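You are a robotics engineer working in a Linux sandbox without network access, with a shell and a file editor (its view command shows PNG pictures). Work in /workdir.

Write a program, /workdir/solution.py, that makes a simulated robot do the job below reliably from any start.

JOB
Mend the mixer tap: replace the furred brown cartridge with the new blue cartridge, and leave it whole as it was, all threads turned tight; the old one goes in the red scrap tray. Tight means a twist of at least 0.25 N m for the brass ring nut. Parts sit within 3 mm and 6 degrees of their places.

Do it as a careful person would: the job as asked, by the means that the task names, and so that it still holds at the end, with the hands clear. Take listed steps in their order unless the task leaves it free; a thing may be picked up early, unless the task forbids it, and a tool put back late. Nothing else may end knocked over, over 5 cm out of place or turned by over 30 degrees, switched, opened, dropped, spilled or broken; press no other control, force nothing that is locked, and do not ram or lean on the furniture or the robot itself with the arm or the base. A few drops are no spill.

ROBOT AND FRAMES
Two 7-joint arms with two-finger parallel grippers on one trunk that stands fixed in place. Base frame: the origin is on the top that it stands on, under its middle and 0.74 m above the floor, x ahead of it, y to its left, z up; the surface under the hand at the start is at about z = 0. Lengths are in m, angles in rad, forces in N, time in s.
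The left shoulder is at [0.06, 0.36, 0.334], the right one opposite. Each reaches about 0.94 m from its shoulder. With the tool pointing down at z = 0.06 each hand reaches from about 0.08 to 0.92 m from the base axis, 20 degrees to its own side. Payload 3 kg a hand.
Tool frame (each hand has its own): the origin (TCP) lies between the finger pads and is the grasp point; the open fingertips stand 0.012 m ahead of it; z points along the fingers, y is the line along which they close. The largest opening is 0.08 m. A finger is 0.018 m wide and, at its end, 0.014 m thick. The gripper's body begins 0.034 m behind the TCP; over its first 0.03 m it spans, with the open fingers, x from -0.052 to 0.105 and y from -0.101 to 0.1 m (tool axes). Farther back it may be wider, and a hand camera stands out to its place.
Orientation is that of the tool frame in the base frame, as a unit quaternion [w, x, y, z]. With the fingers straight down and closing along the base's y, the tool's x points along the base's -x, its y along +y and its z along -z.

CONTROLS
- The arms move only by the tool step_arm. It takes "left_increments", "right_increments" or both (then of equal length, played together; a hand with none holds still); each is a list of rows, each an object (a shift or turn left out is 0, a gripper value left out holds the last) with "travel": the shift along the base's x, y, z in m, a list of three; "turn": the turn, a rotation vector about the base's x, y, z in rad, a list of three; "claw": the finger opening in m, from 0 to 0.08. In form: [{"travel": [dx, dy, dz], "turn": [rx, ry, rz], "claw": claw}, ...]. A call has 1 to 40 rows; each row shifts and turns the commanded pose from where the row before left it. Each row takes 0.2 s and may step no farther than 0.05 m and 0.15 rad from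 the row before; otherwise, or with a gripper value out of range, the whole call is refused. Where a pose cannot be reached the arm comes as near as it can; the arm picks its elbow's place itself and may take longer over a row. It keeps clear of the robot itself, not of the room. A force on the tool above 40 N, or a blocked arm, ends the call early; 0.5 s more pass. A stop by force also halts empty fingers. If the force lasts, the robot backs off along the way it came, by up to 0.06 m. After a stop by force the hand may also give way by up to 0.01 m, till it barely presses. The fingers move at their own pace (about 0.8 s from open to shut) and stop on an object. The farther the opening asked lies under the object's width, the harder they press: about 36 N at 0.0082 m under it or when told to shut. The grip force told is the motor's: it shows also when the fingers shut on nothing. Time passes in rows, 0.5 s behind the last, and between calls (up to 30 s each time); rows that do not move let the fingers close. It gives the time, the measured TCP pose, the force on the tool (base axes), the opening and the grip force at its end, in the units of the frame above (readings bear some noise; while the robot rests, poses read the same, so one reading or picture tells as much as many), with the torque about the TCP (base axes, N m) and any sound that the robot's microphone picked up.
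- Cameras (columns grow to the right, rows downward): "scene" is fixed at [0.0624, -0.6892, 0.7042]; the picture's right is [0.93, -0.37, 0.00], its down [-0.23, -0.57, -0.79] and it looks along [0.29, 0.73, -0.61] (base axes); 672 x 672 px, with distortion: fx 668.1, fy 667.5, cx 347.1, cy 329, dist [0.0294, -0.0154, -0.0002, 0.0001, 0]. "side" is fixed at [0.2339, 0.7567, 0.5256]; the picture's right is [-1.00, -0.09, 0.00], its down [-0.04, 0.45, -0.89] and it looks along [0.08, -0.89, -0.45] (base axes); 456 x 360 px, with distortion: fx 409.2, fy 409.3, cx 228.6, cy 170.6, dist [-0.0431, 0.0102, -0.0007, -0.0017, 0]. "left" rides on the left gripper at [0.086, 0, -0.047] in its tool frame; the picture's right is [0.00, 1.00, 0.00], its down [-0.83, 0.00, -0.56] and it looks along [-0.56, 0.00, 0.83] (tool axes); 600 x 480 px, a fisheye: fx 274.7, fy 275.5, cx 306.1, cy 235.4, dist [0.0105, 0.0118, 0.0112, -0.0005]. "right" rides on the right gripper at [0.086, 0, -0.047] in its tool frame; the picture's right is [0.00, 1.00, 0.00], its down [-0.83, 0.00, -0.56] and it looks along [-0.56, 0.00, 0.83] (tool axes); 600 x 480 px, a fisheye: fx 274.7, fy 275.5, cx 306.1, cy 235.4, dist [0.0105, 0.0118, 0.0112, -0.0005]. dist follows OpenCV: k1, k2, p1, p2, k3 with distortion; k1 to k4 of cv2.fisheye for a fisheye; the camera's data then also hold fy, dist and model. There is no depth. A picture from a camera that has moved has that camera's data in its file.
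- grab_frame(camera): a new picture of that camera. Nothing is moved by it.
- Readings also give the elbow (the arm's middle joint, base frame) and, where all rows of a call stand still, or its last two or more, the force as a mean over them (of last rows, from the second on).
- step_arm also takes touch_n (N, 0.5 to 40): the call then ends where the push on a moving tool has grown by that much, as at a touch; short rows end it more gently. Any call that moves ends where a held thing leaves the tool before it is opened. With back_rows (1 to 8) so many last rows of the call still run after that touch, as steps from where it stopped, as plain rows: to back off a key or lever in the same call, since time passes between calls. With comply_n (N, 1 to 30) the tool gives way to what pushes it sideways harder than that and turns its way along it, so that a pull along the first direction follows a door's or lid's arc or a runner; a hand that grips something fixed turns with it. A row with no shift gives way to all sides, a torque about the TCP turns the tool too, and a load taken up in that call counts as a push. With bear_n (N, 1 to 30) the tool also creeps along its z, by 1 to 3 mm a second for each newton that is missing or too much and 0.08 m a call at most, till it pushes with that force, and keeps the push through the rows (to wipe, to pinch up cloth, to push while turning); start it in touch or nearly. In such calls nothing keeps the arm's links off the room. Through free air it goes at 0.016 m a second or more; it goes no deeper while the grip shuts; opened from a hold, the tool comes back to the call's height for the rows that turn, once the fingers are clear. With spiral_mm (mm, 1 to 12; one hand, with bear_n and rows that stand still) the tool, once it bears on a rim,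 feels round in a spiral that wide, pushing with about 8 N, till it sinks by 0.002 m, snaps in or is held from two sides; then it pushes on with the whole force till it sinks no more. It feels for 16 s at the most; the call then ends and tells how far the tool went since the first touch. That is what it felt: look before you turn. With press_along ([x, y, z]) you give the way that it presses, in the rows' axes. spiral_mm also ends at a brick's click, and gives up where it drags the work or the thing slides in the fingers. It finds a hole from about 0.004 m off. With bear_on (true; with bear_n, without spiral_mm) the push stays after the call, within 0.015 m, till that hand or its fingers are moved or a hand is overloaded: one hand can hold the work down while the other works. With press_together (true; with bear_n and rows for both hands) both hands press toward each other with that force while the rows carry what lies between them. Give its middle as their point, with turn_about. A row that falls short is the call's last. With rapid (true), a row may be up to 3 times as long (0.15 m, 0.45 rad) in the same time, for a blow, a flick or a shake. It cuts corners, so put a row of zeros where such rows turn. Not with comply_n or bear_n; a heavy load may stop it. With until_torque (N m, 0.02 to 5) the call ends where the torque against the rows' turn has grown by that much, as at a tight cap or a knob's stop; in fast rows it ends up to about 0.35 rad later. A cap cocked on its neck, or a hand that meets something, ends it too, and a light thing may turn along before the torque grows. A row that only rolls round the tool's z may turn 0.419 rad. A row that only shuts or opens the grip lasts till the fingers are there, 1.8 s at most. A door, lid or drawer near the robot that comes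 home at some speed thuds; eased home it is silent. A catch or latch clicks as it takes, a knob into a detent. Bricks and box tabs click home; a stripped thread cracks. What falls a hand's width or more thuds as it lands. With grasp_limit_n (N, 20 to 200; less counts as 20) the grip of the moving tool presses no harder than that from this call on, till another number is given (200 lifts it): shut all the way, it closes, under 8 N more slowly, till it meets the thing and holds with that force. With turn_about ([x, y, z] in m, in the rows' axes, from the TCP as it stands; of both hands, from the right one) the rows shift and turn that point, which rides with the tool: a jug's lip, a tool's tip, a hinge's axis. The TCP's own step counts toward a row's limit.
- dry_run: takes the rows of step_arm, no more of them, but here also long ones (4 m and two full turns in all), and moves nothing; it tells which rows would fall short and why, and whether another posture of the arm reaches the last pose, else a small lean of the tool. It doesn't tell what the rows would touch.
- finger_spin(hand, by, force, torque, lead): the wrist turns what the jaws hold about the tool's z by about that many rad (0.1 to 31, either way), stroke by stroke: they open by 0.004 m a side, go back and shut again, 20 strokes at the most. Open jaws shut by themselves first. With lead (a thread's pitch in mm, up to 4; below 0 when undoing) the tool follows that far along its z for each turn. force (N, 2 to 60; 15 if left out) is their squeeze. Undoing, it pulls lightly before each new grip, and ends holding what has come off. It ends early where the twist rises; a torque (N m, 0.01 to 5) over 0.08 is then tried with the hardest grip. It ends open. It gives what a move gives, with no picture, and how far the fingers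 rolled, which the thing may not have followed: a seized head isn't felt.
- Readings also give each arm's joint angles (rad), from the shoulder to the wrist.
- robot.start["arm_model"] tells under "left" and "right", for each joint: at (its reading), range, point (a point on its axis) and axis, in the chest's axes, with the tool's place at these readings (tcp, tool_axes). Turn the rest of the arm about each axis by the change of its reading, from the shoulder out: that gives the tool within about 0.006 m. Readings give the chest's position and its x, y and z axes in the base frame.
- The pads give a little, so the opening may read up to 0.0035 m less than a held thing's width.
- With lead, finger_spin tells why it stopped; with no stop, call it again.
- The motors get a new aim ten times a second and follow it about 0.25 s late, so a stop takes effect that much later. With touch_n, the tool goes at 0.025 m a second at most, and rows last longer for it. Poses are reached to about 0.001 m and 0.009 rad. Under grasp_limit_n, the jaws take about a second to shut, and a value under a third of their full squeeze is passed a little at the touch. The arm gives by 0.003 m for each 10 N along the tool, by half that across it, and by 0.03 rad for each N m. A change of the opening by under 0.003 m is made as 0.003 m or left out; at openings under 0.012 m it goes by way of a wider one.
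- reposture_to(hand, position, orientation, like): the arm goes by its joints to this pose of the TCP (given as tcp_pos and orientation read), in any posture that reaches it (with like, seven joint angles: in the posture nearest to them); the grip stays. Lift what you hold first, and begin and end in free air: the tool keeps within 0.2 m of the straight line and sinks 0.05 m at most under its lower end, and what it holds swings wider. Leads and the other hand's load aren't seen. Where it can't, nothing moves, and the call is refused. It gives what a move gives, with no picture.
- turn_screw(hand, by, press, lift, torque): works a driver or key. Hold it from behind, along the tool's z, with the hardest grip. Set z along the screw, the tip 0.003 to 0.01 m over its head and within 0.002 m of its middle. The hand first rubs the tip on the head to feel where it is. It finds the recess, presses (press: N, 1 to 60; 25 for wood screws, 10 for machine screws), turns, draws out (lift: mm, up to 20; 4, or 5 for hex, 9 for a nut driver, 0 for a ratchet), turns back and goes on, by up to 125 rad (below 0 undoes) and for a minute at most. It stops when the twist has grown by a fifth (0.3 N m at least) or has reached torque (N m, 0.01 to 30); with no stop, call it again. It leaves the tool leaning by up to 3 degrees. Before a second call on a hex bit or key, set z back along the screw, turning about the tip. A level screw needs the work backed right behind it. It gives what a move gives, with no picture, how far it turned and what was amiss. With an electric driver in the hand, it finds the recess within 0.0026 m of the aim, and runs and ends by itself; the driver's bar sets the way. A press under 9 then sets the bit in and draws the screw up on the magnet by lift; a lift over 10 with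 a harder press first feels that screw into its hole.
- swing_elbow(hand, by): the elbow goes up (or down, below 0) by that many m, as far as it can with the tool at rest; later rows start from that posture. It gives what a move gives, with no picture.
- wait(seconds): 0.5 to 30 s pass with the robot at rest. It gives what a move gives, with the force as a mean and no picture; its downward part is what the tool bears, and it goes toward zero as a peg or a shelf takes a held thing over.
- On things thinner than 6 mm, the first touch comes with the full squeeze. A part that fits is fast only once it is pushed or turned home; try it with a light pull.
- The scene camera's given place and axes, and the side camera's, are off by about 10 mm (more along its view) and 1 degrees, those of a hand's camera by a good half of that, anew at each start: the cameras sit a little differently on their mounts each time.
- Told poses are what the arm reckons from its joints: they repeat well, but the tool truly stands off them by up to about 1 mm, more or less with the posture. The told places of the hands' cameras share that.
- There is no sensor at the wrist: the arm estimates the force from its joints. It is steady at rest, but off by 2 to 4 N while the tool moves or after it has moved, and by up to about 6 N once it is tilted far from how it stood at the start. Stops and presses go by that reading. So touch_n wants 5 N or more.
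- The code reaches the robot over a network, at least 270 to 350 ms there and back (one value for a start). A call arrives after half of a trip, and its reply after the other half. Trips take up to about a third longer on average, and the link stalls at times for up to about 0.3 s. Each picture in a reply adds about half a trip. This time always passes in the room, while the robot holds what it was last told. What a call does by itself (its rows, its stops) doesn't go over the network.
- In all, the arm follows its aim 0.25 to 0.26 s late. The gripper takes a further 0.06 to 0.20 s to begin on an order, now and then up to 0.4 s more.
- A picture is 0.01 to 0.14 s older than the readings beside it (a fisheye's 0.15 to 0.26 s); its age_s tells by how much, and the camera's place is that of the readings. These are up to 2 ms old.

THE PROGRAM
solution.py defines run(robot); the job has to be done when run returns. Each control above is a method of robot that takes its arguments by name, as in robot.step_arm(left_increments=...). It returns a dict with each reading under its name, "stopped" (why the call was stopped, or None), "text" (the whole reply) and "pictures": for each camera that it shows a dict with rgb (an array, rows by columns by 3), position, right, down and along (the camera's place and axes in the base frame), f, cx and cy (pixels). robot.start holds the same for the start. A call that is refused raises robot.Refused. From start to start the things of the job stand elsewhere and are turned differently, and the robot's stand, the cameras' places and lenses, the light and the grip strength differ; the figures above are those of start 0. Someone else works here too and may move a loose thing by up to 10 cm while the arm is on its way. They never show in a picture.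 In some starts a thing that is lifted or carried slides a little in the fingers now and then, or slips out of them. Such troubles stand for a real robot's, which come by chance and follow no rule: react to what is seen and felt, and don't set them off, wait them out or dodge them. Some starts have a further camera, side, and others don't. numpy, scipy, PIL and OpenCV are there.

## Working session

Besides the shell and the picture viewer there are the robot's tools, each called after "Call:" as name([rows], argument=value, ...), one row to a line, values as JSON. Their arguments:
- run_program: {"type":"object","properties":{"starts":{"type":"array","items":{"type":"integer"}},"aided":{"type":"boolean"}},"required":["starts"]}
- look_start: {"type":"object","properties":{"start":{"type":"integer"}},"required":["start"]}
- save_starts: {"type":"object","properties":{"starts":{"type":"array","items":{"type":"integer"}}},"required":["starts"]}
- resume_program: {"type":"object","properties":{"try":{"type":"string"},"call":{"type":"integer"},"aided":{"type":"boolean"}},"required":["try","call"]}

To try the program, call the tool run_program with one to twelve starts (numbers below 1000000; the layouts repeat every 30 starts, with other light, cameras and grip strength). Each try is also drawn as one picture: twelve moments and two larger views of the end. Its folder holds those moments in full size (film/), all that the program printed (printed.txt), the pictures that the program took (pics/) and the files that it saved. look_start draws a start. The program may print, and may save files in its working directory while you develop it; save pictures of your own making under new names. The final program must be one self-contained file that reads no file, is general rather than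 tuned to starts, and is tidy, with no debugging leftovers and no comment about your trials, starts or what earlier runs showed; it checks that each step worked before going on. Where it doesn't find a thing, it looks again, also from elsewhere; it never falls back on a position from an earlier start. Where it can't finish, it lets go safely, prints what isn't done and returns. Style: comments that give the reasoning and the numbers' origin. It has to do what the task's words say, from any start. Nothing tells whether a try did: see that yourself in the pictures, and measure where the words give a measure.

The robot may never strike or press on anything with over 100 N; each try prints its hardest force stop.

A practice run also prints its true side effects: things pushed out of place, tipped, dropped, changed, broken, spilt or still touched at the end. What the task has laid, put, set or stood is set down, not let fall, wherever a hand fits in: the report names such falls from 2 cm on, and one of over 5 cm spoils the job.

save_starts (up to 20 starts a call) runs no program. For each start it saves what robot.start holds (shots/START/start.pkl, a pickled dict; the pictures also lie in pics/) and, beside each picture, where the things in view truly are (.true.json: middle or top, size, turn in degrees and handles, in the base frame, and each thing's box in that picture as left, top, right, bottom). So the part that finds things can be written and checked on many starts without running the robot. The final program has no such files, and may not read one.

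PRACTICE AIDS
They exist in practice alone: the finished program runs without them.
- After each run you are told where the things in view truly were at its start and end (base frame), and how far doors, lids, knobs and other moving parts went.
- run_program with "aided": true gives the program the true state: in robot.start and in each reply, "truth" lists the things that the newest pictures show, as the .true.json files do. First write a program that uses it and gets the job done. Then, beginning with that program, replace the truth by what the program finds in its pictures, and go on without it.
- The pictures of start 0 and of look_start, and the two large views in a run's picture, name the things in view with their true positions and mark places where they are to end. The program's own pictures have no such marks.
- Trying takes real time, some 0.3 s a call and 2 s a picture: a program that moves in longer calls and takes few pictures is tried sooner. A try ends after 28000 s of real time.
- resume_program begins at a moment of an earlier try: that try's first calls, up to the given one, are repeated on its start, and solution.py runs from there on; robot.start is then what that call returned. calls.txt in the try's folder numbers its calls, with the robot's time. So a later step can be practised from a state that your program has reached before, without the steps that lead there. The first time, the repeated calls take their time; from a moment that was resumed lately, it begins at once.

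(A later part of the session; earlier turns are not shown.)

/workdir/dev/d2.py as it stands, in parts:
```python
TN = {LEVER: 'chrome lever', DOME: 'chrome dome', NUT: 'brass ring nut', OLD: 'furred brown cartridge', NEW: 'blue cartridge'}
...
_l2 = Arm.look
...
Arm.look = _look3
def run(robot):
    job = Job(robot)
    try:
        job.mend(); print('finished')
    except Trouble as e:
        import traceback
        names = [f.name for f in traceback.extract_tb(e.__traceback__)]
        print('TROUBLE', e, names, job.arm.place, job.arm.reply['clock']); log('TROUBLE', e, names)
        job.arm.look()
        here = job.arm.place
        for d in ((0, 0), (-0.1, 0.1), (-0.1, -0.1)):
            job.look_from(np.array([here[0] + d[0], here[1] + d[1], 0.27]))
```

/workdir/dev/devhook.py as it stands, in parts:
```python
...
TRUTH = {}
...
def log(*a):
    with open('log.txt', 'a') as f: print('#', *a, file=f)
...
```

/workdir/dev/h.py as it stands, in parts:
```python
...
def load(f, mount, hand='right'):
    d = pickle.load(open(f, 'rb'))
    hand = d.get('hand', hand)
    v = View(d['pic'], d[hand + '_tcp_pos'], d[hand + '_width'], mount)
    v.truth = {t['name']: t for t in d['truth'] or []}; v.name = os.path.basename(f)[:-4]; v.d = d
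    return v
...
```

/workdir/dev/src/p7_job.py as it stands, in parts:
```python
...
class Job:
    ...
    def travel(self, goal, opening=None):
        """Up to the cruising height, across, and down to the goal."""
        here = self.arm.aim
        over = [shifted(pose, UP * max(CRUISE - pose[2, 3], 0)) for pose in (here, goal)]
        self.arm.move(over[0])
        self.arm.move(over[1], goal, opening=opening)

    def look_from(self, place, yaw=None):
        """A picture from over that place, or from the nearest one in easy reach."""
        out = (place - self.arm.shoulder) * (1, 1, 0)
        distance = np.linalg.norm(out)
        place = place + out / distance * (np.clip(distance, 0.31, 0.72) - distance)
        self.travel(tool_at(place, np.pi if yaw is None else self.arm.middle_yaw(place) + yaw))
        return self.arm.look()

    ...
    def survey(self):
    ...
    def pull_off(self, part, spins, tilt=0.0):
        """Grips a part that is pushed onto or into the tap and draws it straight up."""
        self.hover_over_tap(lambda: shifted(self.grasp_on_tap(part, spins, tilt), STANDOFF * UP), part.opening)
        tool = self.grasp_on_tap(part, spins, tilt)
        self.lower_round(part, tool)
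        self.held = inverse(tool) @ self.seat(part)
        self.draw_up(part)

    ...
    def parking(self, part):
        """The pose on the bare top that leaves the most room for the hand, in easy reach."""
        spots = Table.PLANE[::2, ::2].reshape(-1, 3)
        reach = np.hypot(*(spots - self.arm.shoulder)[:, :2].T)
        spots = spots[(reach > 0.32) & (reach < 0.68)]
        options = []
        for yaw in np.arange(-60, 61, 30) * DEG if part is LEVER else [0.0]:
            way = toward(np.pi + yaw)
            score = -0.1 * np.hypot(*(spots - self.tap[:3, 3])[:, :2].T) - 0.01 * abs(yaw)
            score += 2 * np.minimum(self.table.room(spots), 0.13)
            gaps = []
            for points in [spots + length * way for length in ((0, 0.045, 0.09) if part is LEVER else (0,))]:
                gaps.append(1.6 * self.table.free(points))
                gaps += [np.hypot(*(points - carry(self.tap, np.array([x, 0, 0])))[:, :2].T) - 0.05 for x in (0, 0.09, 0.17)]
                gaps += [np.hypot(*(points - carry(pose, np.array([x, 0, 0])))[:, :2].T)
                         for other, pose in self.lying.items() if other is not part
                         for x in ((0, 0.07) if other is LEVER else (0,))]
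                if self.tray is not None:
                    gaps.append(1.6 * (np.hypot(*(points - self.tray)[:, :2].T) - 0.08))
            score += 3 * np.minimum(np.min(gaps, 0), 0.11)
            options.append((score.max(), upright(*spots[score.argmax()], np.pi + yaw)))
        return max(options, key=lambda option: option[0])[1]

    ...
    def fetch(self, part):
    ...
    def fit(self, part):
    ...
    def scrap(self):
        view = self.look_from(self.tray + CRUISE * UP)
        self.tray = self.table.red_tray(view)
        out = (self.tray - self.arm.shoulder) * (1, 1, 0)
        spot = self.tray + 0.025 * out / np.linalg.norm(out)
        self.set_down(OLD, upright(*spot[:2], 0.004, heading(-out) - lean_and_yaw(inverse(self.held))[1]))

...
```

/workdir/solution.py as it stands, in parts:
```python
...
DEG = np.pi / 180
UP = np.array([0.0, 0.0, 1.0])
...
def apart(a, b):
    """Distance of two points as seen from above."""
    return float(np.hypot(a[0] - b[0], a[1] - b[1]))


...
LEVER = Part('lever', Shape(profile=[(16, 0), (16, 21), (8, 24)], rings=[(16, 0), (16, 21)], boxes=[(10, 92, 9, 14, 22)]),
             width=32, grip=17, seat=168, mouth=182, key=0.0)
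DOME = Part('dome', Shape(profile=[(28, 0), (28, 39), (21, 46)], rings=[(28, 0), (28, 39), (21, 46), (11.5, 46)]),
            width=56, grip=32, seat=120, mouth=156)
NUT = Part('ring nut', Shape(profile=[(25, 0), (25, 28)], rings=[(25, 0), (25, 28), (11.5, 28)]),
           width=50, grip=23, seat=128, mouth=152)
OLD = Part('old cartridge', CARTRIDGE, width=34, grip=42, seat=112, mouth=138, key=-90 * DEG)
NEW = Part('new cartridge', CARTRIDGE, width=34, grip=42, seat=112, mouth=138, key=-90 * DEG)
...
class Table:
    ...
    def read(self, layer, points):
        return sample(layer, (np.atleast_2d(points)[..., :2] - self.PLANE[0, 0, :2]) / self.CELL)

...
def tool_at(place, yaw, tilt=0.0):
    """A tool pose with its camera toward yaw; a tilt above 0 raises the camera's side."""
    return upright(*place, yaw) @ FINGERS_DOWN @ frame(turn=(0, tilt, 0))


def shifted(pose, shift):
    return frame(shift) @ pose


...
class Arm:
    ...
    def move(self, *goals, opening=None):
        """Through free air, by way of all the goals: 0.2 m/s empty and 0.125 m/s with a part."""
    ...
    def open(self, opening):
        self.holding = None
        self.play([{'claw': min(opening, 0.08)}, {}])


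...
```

View /tmp/a.png

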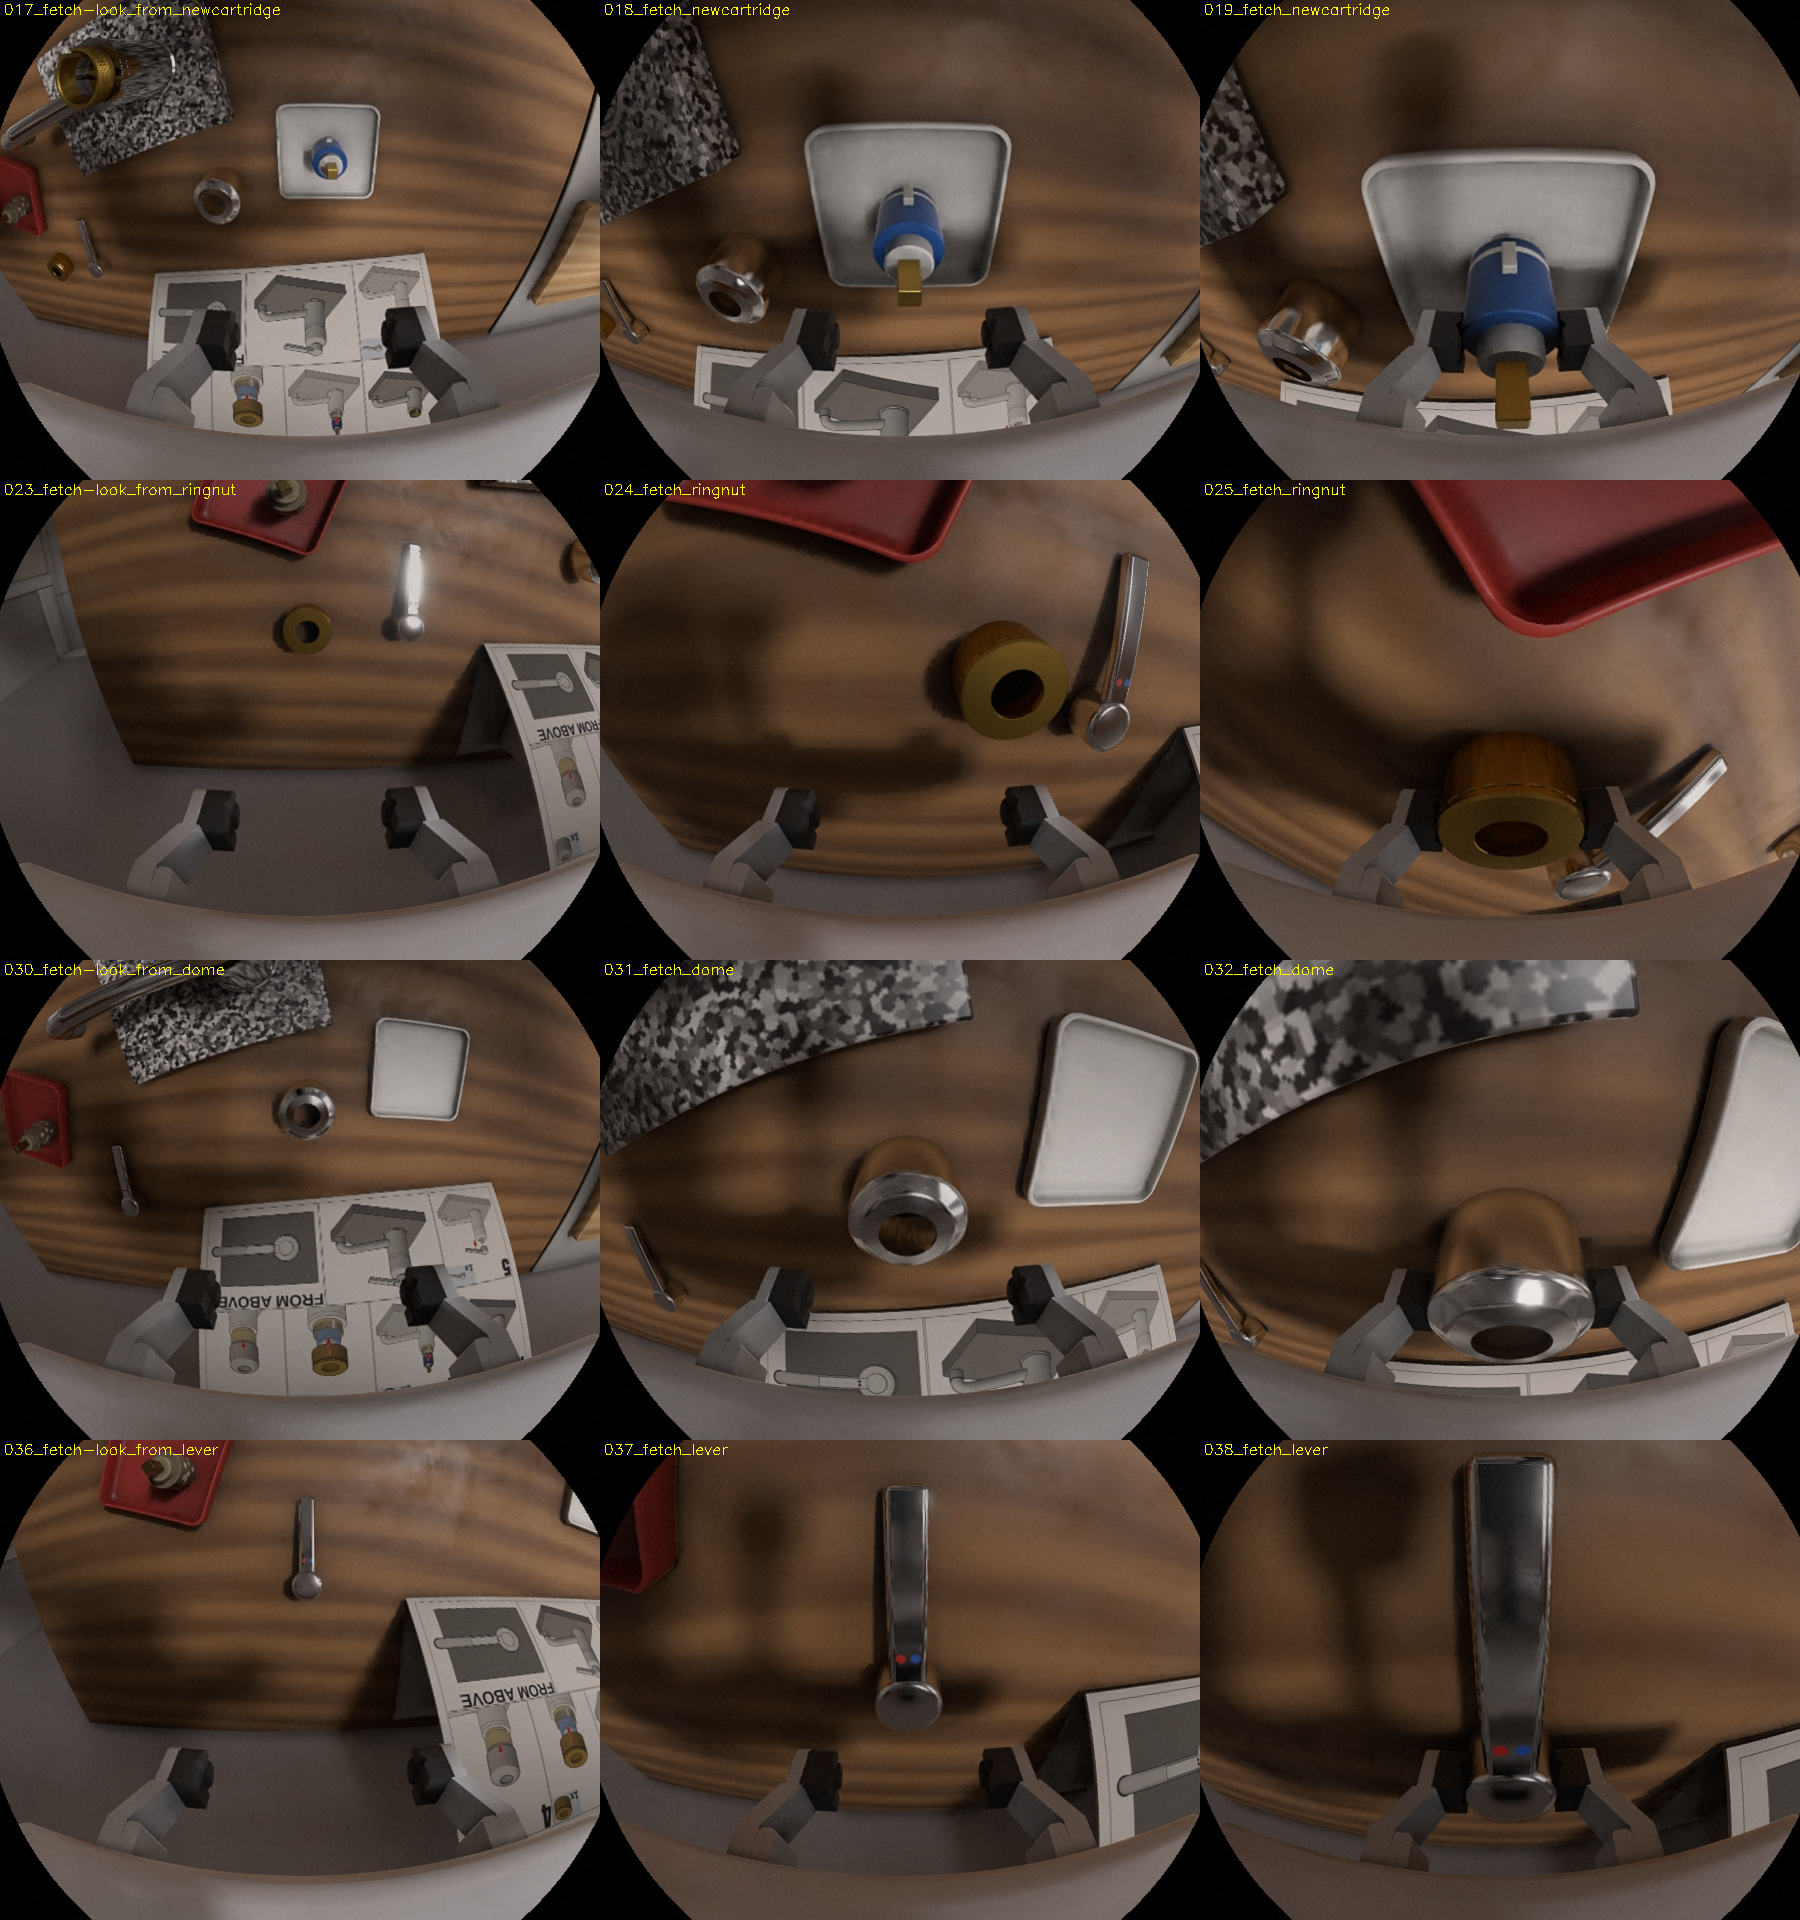

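```bash
cd /workdir/dev; python - <<'E'
s=open('src/p7_job.py').read()
s=s.replace("""        spots = spots[(reach > 0.32) & (reach < 0.68)]
""","""        spots = spots[(reach > 0.32) & (reach < 0.68) & (spots[:, 0] > 0.24 + 0.5 * np.maximum(spots[:, 1], 0))]
""")
s=s.replace("""        out = (place - self.arm.shoulder) * (1, 1, 0)
        distance = np.linalg.norm(out)
        place = place + out""","""        place = np.array([max(place[0], 0.22), *place[1:]])
        out = (place - self.arm.shoulder) * (1, 1, 0)
        distance = np.linalg.norm(out)
        place = place + out""")
open('src/p7_job.py','w').write(s)
s=open('d2.py').read()
s=s[:s.index('def run(robot)')]+'''
def _after_drop(job, part, e):
    import traceback
    names = [f.name for f in traceback.extract_tb(e.__traceback__)][1:4]
    here = job.arm.place.copy()
    job.arm.tag = 'drop'; _l2(job.arm)
    job.arm.open(0.08)
    TRUTH.pop(TN[part], None)
    for d in ((0, 0), (-0.08, 0.08), (-0.08, -0.08)):
        job.travel(tool_at((max(here[0] + d[0], 0.22), here[1] + d[1], 0.26), np.pi)); job.arm.tag = 'lost_' + part.name.replace(' ', ''); _l2(job.arm)
    t = TRUTH.get(TN[part])
    print(type(e).__name__, e, part.name, names, here.round(3), t and (t['centre'], t['yaw'], t['tilt'], t['foot_top_z']))
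    return t
def mend(job):
    job.survey()
    job.lying[NEW] = job.spot(NEW, None)
    for part, off, away in ((LEVER, lambda: job.pull_off(LEVER, (0, np.pi)), job.park), (DOME, lambda: job.pull_off(DOME, np.arange(-90, 270, 30) * DEG), job.park),
                      (NUT, job.unscrew, job.park), (OLD, lambda: job.pull_off(OLD, np.arange(0, 360, 30) * DEG, 20 * DEG if apart(job.tray, job.arm.shoulder) < 0.3 else 0), lambda p: job.scrap())):
        for k in range(3):
            try:
                off(); away(part); break
            except Trouble as e:
                t = _after_drop(job, part, e)
                if t is None: return
                if t['centre'][2] > 0.11: continue
                job.lying[part] = job.spot(part, None); break
    for part in (NEW, NUT, DOME, LEVER):
        for k in range(3):
            try:
                if TRUTH[TN[part]]['tilt'] > 15: print('stop: lies'); return
                job.fetch(part); job.fit(part); break
            except Trouble as e:
                t = _after_drop(job, part, e)
                if t is None or t['centre'][2] > 0.11: return
                job.lying[part] = job.spot(part, None)
    job.arm.move(shifted(job.arm.aim, 0.1 * UP)); print('finished')
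def run(robot):
    job = Job(robot)
    try: mend(job)
    except Trouble as e:
        import traceback
        print('TROUBLE', e, [f.name for f in traceback.extract_tb(e.__traceback__)], job.arm.place)
'''
open('d2.py','w').write(s)
E
cat > build.sh <<'E'
#!/bin/sh
cd /workdir/dev; cat src/p*.py devhook.py $1 > ../solution.py; python -c "import ast;ast.parse(open('../solution.py').read())"
E
chmod +x build.sh; ./build.sh d2.py
```

```text
(no output)
```

Call:
run_program(starts=[0,1,2,3,4,5,6,7,8,9,10,11], aided=true)

```text
start 0: the program ran to its end; ended at 456 s after 268 calls; force stops 0; side effects: none; picture: runs/018_start0/film.png
truly, at the start (base frame, m): spare mixer tap middle [0.251, -0.028, 0.069], turned -116.0 degrees; blue cartridge middle [0.246, 0.225, 0.039], turned -90.0 degrees; chrome dome middle [0.275, 0.021, 0.143], turned -116.0 degrees; chrome lever middle [0.258, -0.013, 0.18], turned -116.0 degrees; tap scrap top [0.246, -0.278, 0.004], turned -70.0 degrees; mixer tap leaflet middle [0.512, 0.168, 0.133], turned -84.0 degrees
truly, at the end (base frame, m): spare mixer tap middle [0.251, -0.028, 0.069], turned -116.0 degrees; blue cartridge middle [0.274, 0.022, 0.147], turned -117.0 degrees; chrome dome middle [0.275, 0.021, 0.143], turned -90.0 degrees; chrome lever middle [0.258, -0.013, 0.18], turned -115.0 degrees; furred brown cartridge middle [0.269, -0.267, 0.039], turned -66.0 degrees; tap scrap top [0.246, -0.278, 0.004], turned -70.0 degrees; mixer tap leaflet middle [0.512, 0.168, 0.133], turned -84.0 degrees; white spares tray middle [0.248, 0.225, 0.007], turned -90.0 degrees; folded teal t-shirt middle [0.083, 0.771, 0.03], turned -89.0 degrees; red scrap tray middle [0.246, -0.278, 0.013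], turned -70.0 degrees; folded teal t-shirt middle [0.089, 0.776, 0.01], turned -91.0 degrees
finished

start 1: the program ran to its end; ended at 471 s after 260 calls; force stops 0; side effects: none; picture: runs/018_start1/film.png
truly, at the start (base frame, m): spare mixer tap middle [0.379, -0.044, 0.069], turned -81.0 degrees; blue cartridge middle [0.346, 0.225, 0.039], turned -90.0 degrees; chrome dome middle [0.37, 0.01, 0.143], turned -81.0 degrees; chrome lever middle [0.376, -0.027, 0.18], turned -81.0 degrees; tap scrap top [0.389, -0.286, 0.004], turned -84.0 degrees; mixer tap leaflet middle [0.622, 0.225, 0.133], turned -88.0 degrees; red scrap tray middle [0.389, -0.286, 0.013], turned -84.0 degrees
truly, at the end (base frame, m): spare mixer tap middle [0.379, -0.044, 0.069], turned -81.0 degrees; blue cartridge middle [0.369, 0.01, 0.147], turned -81.0 degrees; chrome dome middle [0.37, 0.01, 0.143], turned -90.0 degrees; chrome lever middle [0.376, -0.027, 0.177], turned -81.0 degrees; furred brown cartridge middle [0.411, -0.281, 0.039], turned -77.0 degrees; tap scrap top [0.389, -0.286, 0.004], turned -84.0 degrees; white spares tray middle [0.348, 0.225, 0.007], turned -90.0 degrees; mixer tap leaflet middle [0.622, 0.225, 0.133], turned -88.0 degrees; folded teal t-shirt middle [0.183, 0.771, 0.03], turned -89.0 degrees; folded teal t-shirt middle [0.189, 0.776, 0.01], turned -91.0 degrees; red scrap tray middle [0.389, -0.286, 0.013], turned -84.0 degrees
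finished

start 2: the program ran to its end; ended at 405 s after 216 calls; force stops 0; side effects: none; picture: runs/018_start2/film.png
truly, at the start (base frame, m): spare mixer tap middle [0.3, 0.083, 0.069], turned -123.0 degrees; blue cartridge middle [0.346, 0.325, 0.039], turned -90.0 degrees; chrome dome middle [0.33, 0.129, 0.143], turned -123.0 degrees; chrome lever middle [0.309, 0.097, 0.18], turned -123.0 degrees; tap scrap top [0.373, -0.157, 0.004], turned -74.0 degrees; mixer tap leaflet middle [0.578, 0.217, 0.133], turned -86.0 degrees; white spares tray middle [0.348, 0.325, 0.007], turned -90.0 degrees
truly, at the end (base frame, m): spare mixer tap middle [0.3, 0.083, 0.069], turned -123.0 degrees; blue cartridge middle [0.328, 0.131, 0.147], turned -122.0 degrees; brass ring nut middle [0.33, 0.129, 0.142], turned 73.0 degrees; chrome dome middle [0.522, -0.17, 0.023], turned 118.0 degrees; chrome lever middle [0.569, -0.12, 0.008], turned -180.0 degrees; tap scrap top [0.373, -0.157, 0.004], turned -74.0 degrees; white spares tray middle [0.348, 0.325, 0.007], turned -90.0 degrees; mixer tap leaflet middle [0.578, 0.217, 0.133], turned -86.0 degrees; red scrap tray middle [0.373, -0.157, 0.013], turned -74.0 degrees; folded teal t-shirt middle [0.183, 0.871, 0.03], turned -89.0 degrees; folded teal t-shirt middle [0.189, 0.876, 0.01], turned -91.0 degrees
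stop: lies

start 3: the program ran to its end; ended at 320 s after 176 calls; force stops 1, the hardest at 48 N; side effects: none; picture: runs/018_start3/film.png
truly, at the start (base frame, m): spare mixer tap middle [0.32, -0.04, 0.069], turned -102.0 degrees; blue cartridge middle [0.346, 0.225, 0.039], turned -90.0 degrees; chrome dome middle [0.331, 0.013, 0.143], turned -102.0 degrees; chrome lever middle [0.323, -0.024, 0.18], turned -102.0 degrees; tap scrap top [0.358, -0.288, 0.004], turned -125.0 degrees; mixer tap leaflet middle [0.589, 0.159, 0.133], turned -100.0 degrees; red scrap tray middle [0.358, -0.288, 0.013], turned -125.0 degrees; white spares tray middle [0.348, 0.225, 0.007], turned -90.0 degrees
truly, at the end (base frame, m): spare mixer tap middle [0.32, -0.04, 0.069], turned -102.0 degrees; blue cartridge middle [0.335, 0.014, 0.16], turned -109.0 degrees; brass ring nut middle [0.337, 0.012, 0.181], turned 117.0 degrees; chrome dome middle [0.521, -0.289, 0.023], turned -90.0 degrees; chrome lever middle [0.51, -0.179, 0.008], turned 179.0 degrees; furred brown cartridge middle [0.38, -0.282, 0.039], turned -76.0 degrees; tap scrap top [0.358, -0.288, 0.004], turned -125.0 degrees; red scrap tray middle [0.358, -0.288, 0.013], turned -125.0 degrees; white spares tray middle [0.348, 0.225, 0.007], turned -90.0 degrees; folded teal t-shirt middle [0.189, 0.776, 0.01], turned -91.0 degrees; mixer tap leaflet middle [0.589, 0.159, 0.133], turned -100.0 degrees
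Trouble the hand met something on its way ring nut ['fit', 'settle', 'move'] [0.334 0.013 0.186] ([0.337, 0.012, 0.181], 117.0, 17, [0.158, 0.204])

start 4: the program ran to its end; ended at 456 s after 265 calls; force stops 0; side effects: none; picture: runs/018_start4/film.png
truly, at the start (base frame, m): spare mixer tap middle [0.38, 0.012, 0.069], turned -79.0 degrees; blue cartridge middle [0.346, 0.225, 0.039], turned -90.0 degrees; chrome dome middle [0.37, 0.066, 0.143], turned -79.0 degrees; chrome lever middle [0.377, 0.028, 0.18], turned -79.0 degrees; tap scrap top [0.362, -0.266, 0.004], turned -96.0 degrees; mixer tap leaflet middle [0.613, 0.21, 0.133], turned -85.0 degrees; white spares tray middle [0.348, 0.225, 0.007], turned -90.0 degrees; red scrap tray middle [0.362, -0.266, 0.013], turned -96.0 degrees
truly, at the end (base frame, m): spare mixer tap middle [0.38, 0.012, 0.069], turned -79.0 degrees; blue cartridge middle [0.369, 0.065, 0.147], turned -79.0 degrees; chrome dome middle [0.37, 0.066, 0.143], turned -90.0 degrees; chrome lever middle [0.378, 0.028, 0.177], turned -79.0 degrees; furred brown cartridge middle [0.384, -0.26, 0.039], turned -73.0 degrees; tap scrap top [0.362, -0.266, 0.004], turned -96.0 degrees; white spares tray middle [0.348, 0.225, 0.007], turned -90.0 degrees; mixer tap leaflet middle [0.613, 0.21, 0.133], turned -85.0 degrees; folded teal t-shirt middle [0.183, 0.771, 0.03], turned -89.0 degrees; folded teal t-shirt middle [0.189, 0.776, 0.01], turned -91.0 degrees
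finished

start 5: the program ran to its end; ended at 248 s after 128 calls; force stops 0; side effects: none; picture: runs/018_start5/film.png
truly, at the start (base frame, m): spare mixer tap middle [0.279, 0.046, 0.069], turned -107.0 degrees; blue cartridge middle [0.246, 0.275, 0.039], turned -90.0 degrees; chrome dome middle [0.295, 0.098, 0.143], turned -107.0 degrees; chrome lever middle [0.284, 0.062, 0.18], turned -107.0 degrees; tap scrap top [0.317, -0.225, 0.004], turned -116.0 degrees; mixer tap leaflet middle [0.517, 0.247, 0.133], turned -93.0 degrees; red scrap tray middle [0.317, -0.225, 0.013], turned -116.0 degrees
truly, at the end (base frame, m): spare mixer tap middle [0.279, 0.046, 0.069], turned -107.0 degrees; blue cartridge middle [0.246, 0.275, 0.039], turned -90.0 degrees; brass ring nut middle [0.44, -0.31, 0.014], turned -108.0 degrees; chrome dome middle [0.469, -0.201, 0.023], turned -90.0 degrees; chrome lever middle [0.459, -0.091, 0.008], turned 180.0 degrees; furred brown cartridge middle [0.339, -0.214, 0.039], turned -62.0 degrees; tap scrap top [0.317, -0.225, 0.004], turned -116.0 degrees; white spares tray middle [0.248, 0.275, 0.007], turned -90.0 degrees; mixer tap leaflet middle [0.517, 0.247, 0.133], turned -93.0 degrees; folded teal t-shirt middle [0.083, 0.821, 0.03], turned -89.0 degrees; folded teal t-shirt middle [0.089, 0.826, 0.01], turned -91.0 degrees; wooden linen tray middle [0.408, 0.865, 0.015], turned -90.0 degrees
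TROUBLE a pose was out of reach ['run', 'mend', '_after_drop', 'travel', 'move', 'play'] [0.2549 0.2404 0.2496]

start 6: the program ran to its end; ended at 479 s after 270 calls; force stops 0; side effects: none; picture: runs/018_start6/film.png
truly, at the start (base frame, m): spare mixer tap middle [0.271, -0.087, 0.069], turned -104.0 degrees; blue cartridge middle [0.246, 0.125, 0.039], turned -90.0 degrees; chrome dome middle [0.284, -0.034, 0.143], turned -104.0 degrees; chrome lever middle [0.275, -0.071, 0.18], turned -104.0 degrees; tap scrap top [0.317, -0.309, 0.004], turned -93.0 degrees; mixer tap leaflet middle [0.517, 0.1, 0.133], turned -87.0 degrees; red scrap tray middle [0.317, -0.309, 0.013], turned -93.0 degrees
truly, at the end (base frame, m): spare mixer tap middle [0.271, -0.087, 0.069], turned -104.0 degrees; blue cartridge middle [0.283, -0.034, 0.147], turned -105.0 degrees; chrome dome middle [0.284, -0.034, 0.143], turned -90.0 degrees; chrome lever middle [0.275, -0.071, 0.18], turned -104.0 degrees; furred brown cartridge middle [0.339, -0.306, 0.039], turned -79.0 degrees; tap scrap top [0.317, -0.309, 0.004], turned -93.0 degrees; mixer tap leaflet middle [0.517, 0.1, 0.133], turned -87.0 degrees; white spares tray middle [0.248, 0.125, 0.007], turned -90.0 degrees; red scrap tray middle [0.317, -0.309, 0.013], turned -93.0 degrees
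finished

start 7: the program ran to its end; ended at 471 s after 265 calls; force stops 0; side effects: none; picture: runs/018_start7/film.png
truly, at the start (base frame, m): spare mixer tap middle [0.302, -0.021, 0.069], turned -80.0 degrees; blue cartridge middle [0.346, 0.225, 0.039], turned -90.0 degrees; chrome dome middle [0.293, 0.033, 0.143], turned -80.0 degrees; chrome lever middle [0.3, -0.005, 0.18], turned -80.0 degrees; tap scrap top [0.331, -0.267, 0.004], turned -90.0 degrees; mixer tap leaflet middle [0.609, 0.216, 0.133], turned -86.0 degrees; white spares tray middle [0.348, 0.225, 0.007], turned -90.0 degrees
truly, at the end (base frame, m): spare mixer tap middle [0.302, -0.021, 0.069], turned -80.0 degrees; blue cartridge middle [0.292, 0.033, 0.147], turned -80.0 degrees; chrome dome middle [0.293, 0.033, 0.143], turned -90.0 degrees; chrome lever middle [0.3, -0.005, 0.177], turned -80.0 degrees; furred brown cartridge middle [0.355, -0.26, 0.039], turned -71.0 degrees; tap scrap top [0.331, -0.267, 0.004], turned -90.0 degrees; white spares tray middle [0.348, 0.225, 0.007], turned -90.0 degrees; folded teal t-shirt middle [0.183, 0.771, 0.03], turned -89.0 degrees; folded teal t-shirt middle [0.189, 0.776, 0.01], turned -91.0 degrees; mixer tap leaflet middle [0.609, 0.216, 0.133], turned -86.0 degrees; red scrap tray middle [0.331, -0.267, 0.013], turned -90.0 degrees
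finished

start 8: the program ran to its end; ended at 321 s after 178 calls; force stops 1, the hardest at 42 N; side effects: none; picture: runs/018_start8/film.png
truly, at the start (base frame, m): spare mixer tap middle [0.288, -0.1, 0.069], turned -120.0 degrees; blue cartridge middle [0.346, 0.125, 0.039], turned -90.0 degrees; chrome dome middle [0.315, -0.052, 0.143], turned -120.0 degrees; chrome lever middle [0.296, -0.085, 0.18], turned -120.0 degrees; tap scrap top [0.363, -0.351, 0.004], turned -106.0 degrees; mixer tap leaflet middle [0.581, 0.127, 0.133], turned -97.0 degrees; white spares tray middle [0.348, 0.125, 0.007], turned -90.0 degrees
truly, at the end (base frame, m): spare mixer tap middle [0.288, -0.1, 0.069], turned -120.0 degrees; blue cartridge middle [0.318, -0.054, 0.16], turned -126.0 degrees; brass ring nut middle [0.319, -0.055, 0.181], turned 95.0 degrees; chrome dome middle [0.51, -0.319, 0.023], turned -90.0 degrees; chrome lever middle [0.459, -0.21, 0.008], turned 179.0 degrees; furred brown cartridge middle [0.386, -0.351, 0.039], turned -89.0 degrees; tap scrap top [0.363, -0.351, 0.004], turned -106.0 degrees; red scrap tray middle [0.363, -0.351, 0.013], turned -106.0 degrees; white spares tray middle [0.348, 0.125, 0.007], turned -90.0 degrees; folded teal t-shirt middle [0.183, 0.671, 0.03], turned -89.0 degrees
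Trouble the hand met something on its way ring nut ['fit', 'settle', 'move'] [ 0.318 -0.053  0.186] ([0.319, -0.055, 0.181], 95.0, 19, [0.157, 0.204])

start 9: the program ran to its end; ended at 452 s after 267 calls; force stops 0; side effects: none; picture: runs/018_start9/film.png
truly, at the start (base frame, m): spare mixer tap middle [0.32, -0.027, 0.069], turned -93.0 degrees; blue cartridge middle [0.346, 0.225, 0.039], turned -90.0 degrees; chrome dome middle [0.323, 0.027, 0.143], turned -93.0 degrees; chrome lever middle [0.321, -0.01, 0.18], turned -93.0 degrees; tap scrap top [0.332, -0.267, 0.004], turned -70.0 degrees; mixer tap leaflet middle [0.594, 0.229, 0.133], turned -93.0 degrees
truly, at the end (base frame, m): spare mixer tap middle [0.32, -0.027, 0.069], turned -93.0 degrees; blue cartridge middle [0.322, 0.027, 0.147], turned -94.0 degrees; chrome dome middle [0.323, 0.028, 0.143], turned -90.0 degrees; chrome lever middle [0.322, -0.01, 0.18], turned -92.0 degrees; furred brown cartridge middle [0.356, -0.259, 0.039], turned -71.0 degrees; tap scrap top [0.332, -0.267, 0.004], turned -70.0 degrees; white spares tray middle [0.348, 0.225, 0.007], turned -90.0 degrees; folded teal t-shirt middle [0.183, 0.771, 0.03], turned -89.0 degrees; mixer tap leaflet middle [0.594, 0.229, 0.133], turned -93.0 degrees; folded teal t-shirt middle [0.189, 0.776, 0.01], turned -91.0 degrees; red scrap tray middle [0.332, -0.267, 0.013], turned -70.0 degrees
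finished

start 10: the program ran to its end; ended at 448 s after 261 calls; force stops 0; side effects: none; picture: runs/018_start10/film.png
truly, at the start (base frame, m): spare mixer tap middle [0.249, -0.044, 0.069], turned -135.0 degrees; blue cartridge middle [0.296, 0.175, 0.039], turned -90.0 degrees; chrome dome middle [0.288, -0.005, 0.143], turned -135.0 degrees; chrome lever middle [0.261, -0.032, 0.18], turned -135.0 degrees; tap scrap top [0.334, -0.28, 0.004], turned -77.0 degrees; mixer tap leaflet middle [0.55, 0.148, 0.133], turned -82.0 degrees; red scrap tray middle [0.334, -0.28, 0.013], turned -77.0 degrees; white spares tray middle [0.298, 0.175, 0.007], turned -90.0 degrees
truly, at the end (base frame, m): spare mixer tap middle [0.25, -0.044, 0.069], turned -135.0 degrees; blue cartridge middle [0.287, -0.004, 0.147], turned -135.0 degrees; chrome dome middle [0.288, -0.006, 0.143], turned -120.0 degrees; chrome lever middle [0.261, -0.033, 0.18], turned -135.0 degrees; furred brown cartridge middle [0.358, -0.273, 0.039], turned -104.0 degrees; tap scrap top [0.334, -0.28, 0.004], turned -77.0 degrees; white spares tray middle [0.298, 0.175, 0.007], turned -90.0 degrees; mixer tap leaflet middle [0.55, 0.148, 0.133], turned -82.0 degrees; red scrap tray middle [0.334, -0.28, 0.013], turned -77.0 degrees; folded teal t-shirt middle [0.133, 0.721, 0.03], turned -89.0 degrees; folded teal t-shirt middle [0.139, 0.726, 0.01], turned -91.0 degrees
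finished

start 11: the program ran to its end; ended at 454 s after 267 calls; force stops 0; side effects: none; picture: runs/018_start11/film.png
truly, at the start (base frame, m): spare mixer tap middle [0.427, -0.03, 0.069], turned -91.0 degrees; blue cartridge middle [0.346, 0.225, 0.039], turned -90.0 degrees; chrome dome middle [0.427, 0.025, 0.143], turned -91.0 degrees; chrome lever middle [0.427, -0.013, 0.18], turned -91.0 degrees; tap scrap top [0.368, -0.266, 0.004], turned -97.0 degrees; mixer tap leaflet middle [0.633, 0.195, 0.133], turned -89.0 degrees; red scrap tray middle [0.368, -0.266, 0.013], turned -97.0 degrees
truly, at the end (base frame, m): spare mixer tap middle [0.426, -0.03, 0.069], turned -91.0 degrees; blue cartridge middle [0.426, 0.025, 0.147], turned -91.0 degrees; chrome dome middle [0.427, 0.025, 0.143], turned -90.0 degrees; chrome lever middle [0.426, -0.013, 0.18], turned -91.0 degrees; furred brown cartridge middle [0.389, -0.26, 0.039], turned -73.0 degrees; tap scrap top [0.368, -0.266, 0.004], turned -97.0 degrees; mixer tap leaflet middle [0.633, 0.195, 0.133], turned -89.0 degrees; white spares tray middle [0.348, 0.225, 0.007], turned -90.0 degrees; folded teal t-shirt middle [0.183, 0.771, 0.03], turned -89.0 degrees; folded teal t-shirt middle [0.189, 0.777, 0.01], turned -91.0 degrees; red scrap tray middle [0.368, -0.266, 0.013], turned -97.0 degrees
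finished
```

```bash
cd /workdir/runs; for s in 0 1 2 3 4 5 6 7 8 9 10 11; do echo "== $s"; grep -h '^# foot\|^# twist' 018_start$s/log.txt | sed 's/# foot //; s/\(\.[0-9]\{4\}\)[0-9]*/\1/g' | tr '\n' ';' | cut -c1-520; echo; python3 - <<E
import re
L=[l for l in open('018_start$s/log.txt') if l.startswith('# truth')]
prev=None
for l in L:
    d=eval(l[8:])
    if prev and prev['name']==d['name'] and (prev['centre']!=d['centre'] or prev['yaw']!=d['yaw']): print('   MOVED',d['name'],prev['centre'],prev['yaw'],prev['tilt'],'->',d['centre'],d['yaw'],d['tilt'])
    prev=d
E
done
```

```text
== 0
new cartridge 0.0006;new cartridge 0.0006 ;ring nut 0.0045;# twist [ 0.01  0.03  0.04 -0.03 -0.02] [0.12 0.19 0.26 0.12 0.29 0.54 0.57 0.72 0.55 0.56 0.24 0.15];ring nut 0.0010 ;dome 0.0011;dome -0.0001 heard: snap;lever 0.0016;lever -0.0001 heard: snap;

== 1
new cartridge 0.0228;new cartridge 0.0019 ;ring nut 0.0046;# twist [ 0.07 -0.05  0.04 -0.04  0.08] [0.18 0.13 0.23 0.41 0.25 0.74 0.45 0.31 0.19 0.26 0.35 0.67];ring nut 0.0015 ;dome 0.0014;dome 0.0002 heard: snap;lever 0.0118;lever -9.9921e-05 heard: snap;

== 2
new cartridge -0.0007;new cartridge -0.0007 ;ring nut 0.0039;# twist [-0.03  0.06 -0.05 -0.22 -0.05] [ 0.14  0.04 -0.06  0.41  0.47  0.36  0.29  0.47  0.55  0.49  0.5   0.7 ];ring nut 0.0007 ;

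== 3
new cartridge 0.0170;new cartridge 0.0160 ;

== 4
new cartridge 8.4063e-08;new cartridge -9.9831e-05 ;ring nut 0.0037;# twist [ 0.08 -0.01 -0.15 -0.03 -0.02] [0.05 0.05 0.05 0.48 0.44 0.38 0.42 0.34 0.3  0.17 0.74 0.63];ring nut 0.0010 ;dome 0.0007;dome -0.0004 heard: snap;lever 0.0015;lever -0.0001 heard: snap;

== 5

== 6
new cartridge 0.0001;new cartridge 8.4046e-08 ;ring nut 0.0040;# twist [ 0.01 -0.01  0.01  0.01 -0.04] [-0.04  0.01  0.19  0.16  0.43  0.47  0.47  0.52  0.44  0.26  0.17  0.39];ring nut 0.0003 ;dome 0.0011;dome -0.0005 heard: snap;lever 0.0019;lever 1.2534e-07 heard: snap;

== 7
new cartridge 0.0002;new cartridge 0.0001 ;ring nut 0.0042;# twist [-0.06  0.06 -0.04 -0.04 -0.07] [-0.02  0.    0.08  0.09  0.34  0.43  0.42  0.47  0.29 -0.12  0.34  0.62];ring nut 0.0009 ;dome 0.0002;dome -0.0008 heard: snap;lever 0.0007;lever -0.0003 heard: snap;

== 8
new cartridge 0.0171;new cartridge 0.0155 ;

== 9
new cartridge 0.0006;new cartridge 0.0005 ;ring nut 0.0042;# twist [-0.1  -0.07 -0.01 -0.14 -0.1 ] [-0.04  0.14  0.22  0.35  0.39  0.4   0.53  0.24  0.44  0.11  0.23  0.71];ring nut 0.0009 ;dome 0.0016;dome 0.0002 heard: snap;lever 0.0013;lever 0.0002 heard: snap;

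== 10
new cartridge -0.0002;new cartridge -9.9832e-05 ;ring nut 0.0047;# twist [-0.03 -0.06 -0.09 -0.08 -0.02] [0.04 0.18 0.2  0.15 0.2  0.48 0.49 0.63 0.51 0.36 0.24 0.21];ring nut 0.0011 ;dome 0.0014;dome 0.0001 heard: snap;lever 0.0004;lever -0.0010 heard: snap;

== 11
new cartridge 0.0006;new cartridge 0.0005 ;ring nut 0.0040;# twist [ 0.09 -0.01 -0.02 -0.04  0.12] [ 0.18  0.21 -0.02  0.33  0.58  0.77  0.86  0.87  0.69  0.51  0.36  0.64];ring nut 0.0013 ;dome 0.0013;dome 0.0 heard: snap;lever 0.0015;lever 0.0004 heard: snap;
```

```bash
cd /workdir/runs; cat > /tmp/tr.py <<'E'
import pickle,glob,sys,os
def show(run, pat, name):
    for f in sorted(glob.glob(run+'/*'+pat+'*.pkl')):
        d=pickle.load(open(f,'rb'))
        t=[t for t in d['truth'] or [] if name in t['name']]
        print(os.path.basename(f)[:34].ljust(35), d['right_tcp_pos'], d['right_width'], [(x['centre'],x['yaw'],x['tilt'],x['foot_top_z']) for x in t])
if __name__=='__main__': show(*sys.argv[1:4])
E
for s in 3 8 1; do python /tmp/tr.py 018_start$s newcart blue; done; for s in 4 0; do python /tmp/tr.py 018_start$s lever lever; done; python /tmp/tr.py 018_start2 '' dome | tail -22
```

```text
017_fetch-look_from_newcartridge.p  [0.3478, 0.2249, 0.2494] 0.0559 [([0.346, 0.225, 0.039], -90.0, 0, [0.004, 0.074])]
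018_fetch_newcartridge.pkl          [0.3483, 0.225, 0.096] 0.0559 [([0.346, 0.225, 0.039], -90.0, 0, [0.004, 0.074])]
019_fetch_newcartridge.pkl          [0.347, 0.2252, 0.0465] 0.0336 [([0.346, 0.226, 0.039], -90.0, 0, [0.004, 0.074])]
020_fit-hover_over_tap_newcartridg  [0.3312, 0.0123, 0.2376] 0.0336 [([0.33, 0.013, 0.229], -107.0, 0, [0.194, 0.264])]
021_fit_newcartridge.pkl            [0.3315, 0.0123, 0.1864] 0.0336 [([0.331, 0.013, 0.178], -107.0, 0, [0.143, 0.213])]
022_fit_newcartridge.pkl            [0.3314, 0.0124, 0.2167] 0.0557 [([0.335, 0.012, 0.161], -109.0, 11, [0.122, 0.199])]
017_fetch-look_from_newcartridge.p  [0.3482, 0.125, 0.2499] 0.0559 [([0.346, 0.125, 0.039], -90.0, 0, [0.004, 0.074])]
018_fetch_newcartridge.pkl          [0.3477, 0.1251, 0.0962] 0.0559 [([0.346, 0.125, 0.039], -90.0, 0, [0.004, 0.074])]
019_fetch_newcartridge.pkl          [0.348, 0.1249, 0.0456] 0.0338 [([0.346, 0.125, 0.039], -90.0, 0, [0.004, 0.074])]
020_fit-hover_over_tap_newcartridg  [0.3159, -0.0522, 0.2366] 0.0338 [([0.315, -0.051, 0.229], -125.0, 0, [0.194, 0.265])]
021_fit_newcartridge.pkl            [0.3152, -0.0516, 0.1863] 0.0338 [([0.314, -0.051, 0.179], -125.0, 0, [0.144, 0.214])]
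022_fit_newcartridge.pkl            [0.3152, -0.0526, 0.2145] 0.0559 [([0.318, -0.054, 0.161], -126.0, 11, [0.123, 0.199])]
017_fetch-look_from_newcartridge.p  [0.3476, 0.2245, 0.2498] 0.0557 [([0.346, 0.225, 0.039], -90.0, 0, [0.004, 0.074])]
018_fetch_newcartridge.pkl          [0.3484, 0.2244, 0.0959] 0.0557 [([0.346, 0.225, 0.039], -90.0, 0, [0.004, 0.074])]
019_fetch_newcartridge.pkl          [0.3482, 0.2245, 0.046] 0.0336 [([0.346, 0.224, 0.039], -90.0, 0, [0.004, 0.074])]
020_fit-hover_over_tap_newcartridg  [0.3712, 0.0101, 0.2376] 0.0336 [([0.37, 0.01, 0.231], -81.0, 0, [0.196, 0.266])]
021_fit_newcartridge.pkl            [0.3714, 0.0105, 0.1859] 0.0336 [([0.37, 0.011, 0.18], -81.0, 0, [0.145, 0.215])]
022_fit_newcartridge.pkl            [0.3706, 0.011, 0.2047] 0.0557 [([0.369, 0.01, 0.147], -81.0, 0, [0.112, 0.182])]
008_<lambda>-pull_off_lever.pkl     [0.3704, 0.0656, 0.2347] 0.054 [([0.377, 0.028, 0.18], -79.0, 0, [0.168, 0.193])]
009_park-set_down_lever.pkl         [0.6101, -0.2094, 0.0665] 0.0543 [([0.571, -0.209, 0.008], -180.0, 11, [-0.014, 0.03])]
036_fetch-look_from_lever.pkl       [0.6113, -0.2101, 0.2456] 0.0777 [([0.571, -0.209, 0.008], -180.0, 11, [-0.014, 0.03])]
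037_fetch_lever.pkl                 [0.5989, -0.2092, 0.067] 0.0538 [([0.571, -0.209, 0.008], -180.0, 11, [-0.014, 0.03])]
038_fetch_lever.pkl                 [0.6075, -0.2087, 0.0199] 0.0314 [([0.571, -0.209, 0.008], -179.0, 11, [-0.014, 0.03])]
039_fit-hover_over_tap_lever.pkl    [0.3708, 0.0657, 0.2111] 0.0314 [([0.378, 0.028, 0.207], -79.0, 1, [0.194, 0.22])]
040_fit_lever.pkl                   [0.3707, 0.0648, 0.2048] 0.0314 [([0.378, 0.027, 0.2], -79.0, 1, [0.187, 0.213])]
041_fit_lever.pkl                   [0.3701, 0.0649, 0.2263] 0.0543 [([0.378, 0.028, 0.177], -79.0, 5, [0.16, 0.194])]
008_<lambda>-pull_off_lever.pkl     [0.2749, 0.0204, 0.2354] 0.0541 [([0.258, -0.013, 0.18], -116.0, 0, [0.168, 0.193])]
009_park-set_down_lever.pkl         [0.4502, -0.1796, 0.0662] 0.0543 [([0.41, -0.18, 0.008], -180.0, 11, [-0.014, 0.03])]
036_fetch-look_from_lever.pkl       [0.4512, -0.18, 0.2464] 0.0777 [([0.41, -0.18, 0.008], -180.0, 11, [-0.014, 0.03])]
037_fetch_lever.pkl                 [0.4373, -0.1798, 0.068] 0.0538 [([0.41, -0.18, 0.008], -180.0, 11, [-0.014, 0.03])]
038_fetch_lever.pkl                 [0.4463, -0.1797, 0.0199] 0.0313 [([0.41, -0.18, 0.008], -180.0, 11, [-0.014, 0.03])]
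039_fit-hover_over_tap_lever.pkl    [0.2751, 0.0216, 0.2125] 0.0313 [([0.259, -0.013, 0.207], -115.0, 0, [0.194, 0.219])]
040_fit_lever.pkl                   [0.2743, 0.0219, 0.2046] 0.0313 [([0.258, -0.012, 0.199], -115.0, 0, [0.187, 0.212])]
041_fit_lever.pkl                   [0.2746, 0.0216, 0.2272] 0.0543 [([0.258, -0.013, 0.18], -115.0, 0, [0.168, 0.193])]
008_<lambda>-pull_off_lever.pkl     [0.3295, 0.1302, 0.2356] 0.054 [([0.33, 0.129, 0.143], -123.0, 0, [0.12, 0.166])]
009_park-set_down_lever.pkl         [0.6091, -0.1202, 0.0659] 0.0544 [([0.33, 0.129, 0.143], -123.0, 0, [0.12, 0.166])]
010_<lambda>-pull_off_dome.pkl      [0.3294, 0.1295, 0.2029] 0.0783 [([0.33, 0.129, 0.143], -123.0, 0, [0.12, 0.166])]
011_park-set_down_dome.pkl          [0.5197, -0.2304, 0.0818] 0.0781 [([0.521, -0.241, 0.073], -120.0, 0, [0.049, 0.096])]
012_unscrew-hover_over_tap_.pkl     [0.3295, 0.1302, 0.2024] 0.0722 [([0.522, -0.17, 0.023], 118.0, 180, [0.0, 0.046])]
013_park-set_down_ringnut.pkl       [0.4208, -0.3003, 0.0737] 0.0718 [([0.522, -0.17, 0.023], 118.0, 180, [0.0, 0.046])]
014_<lambda>-pull_off_oldcartridge  [0.3299, 0.1289, 0.2036] 0.056 [([0.522, -0.17, 0.023], 118.0, 180, [0.0, 0.046])]
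015_<lambda>-scrap_.pkl             [0.3714, -0.1577, 0.2504] 0.0338 [([0.522, -0.17, 0.023], 118.0, 180, [0.0, 0.046])]
016_<lambda>-scrap_oldcartridge.pk  [0.3937, -0.1427, 0.0952] 0.0558 [([0.522, -0.17, 0.023], 118.0, 180, [0.0, 0.046])]
017_fetch-look_from_newcartridge.p  [0.3388, 0.3038, 0.2502] 0.0558 [([0.522, -0.17, 0.023], 118.0, 180, [0.0, 0.046])]
018_fetch_newcartridge.pkl          [0.3482, 0.3252, 0.0968] 0.0558 [([0.522, -0.17, 0.023], 118.0, 180, [0.0, 0.046])]
019_fetch_newcartridge.pkl          [0.3481, 0.325, 0.0455] 0.0338 [([0.522, -0.17, 0.023], 118.0, 180, [0.0, 0.046])]
020_fit-hover_over_tap_newcartridg  [0.3289, 0.1291, 0.2374] 0.0338 [([0.522, -0.17, 0.023], 118.0, 180, [0.0, 0.046])]
021_fit_newcartridge.pkl            [0.3297, 0.1288, 0.1859] 0.0338 [([0.522, -0.17, 0.023], 118.0, 180, [0.0, 0.046])]
022_fit_newcartridge.pkl            [0.3294, 0.1296, 0.1996] 0.0558 [([0.522, -0.17, 0.023], 118.0, 180, [0.0, 0.046])]
023_fetch-look_from_ringnut.pkl     [0.4204, -0.2993, 0.2481] 0.0558 [([0.522, -0.17, 0.023], 118.0, 180, [0.0, 0.046])]
024_fetch_ringnut.pkl               [0.4214, -0.2988, 0.0725] 0.0718 [([0.522, -0.17, 0.023], 118.0, 180, [0.0, 0.046])]
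025_fetch_ringnut.pkl               [0.4219, -0.2995, 0.0224] 0.05 [([0.522, -0.17, 0.023], 118.0, 180, [0.0, 0.046])]
026_fit-hover_over_tap_ringnut.pkl  [0.33, 0.1306, 0.2177] 0.05 [([0.522, -0.17, 0.023], 118.0, 180, [0.0, 0.046])]
027_fit_ringnut.pkl                 [0.3299, 0.1291, 0.1809] 0.05 [([0.522, -0.17, 0.023], 118.0, 180, [0.0, 0.046])]
028_fit_ringnut.pkl                 [0.3296, 0.1291, 0.1549] 0.05 [([0.522, -0.17, 0.023], 118.0, 180, [0.0, 0.046])]
029_fit_ringnut.pkl                 [0.3294, 0.1288, 0.2021] 0.0718 [([0.522, -0.17, 0.023], 118.0, 180, [0.0, 0.046])]
```

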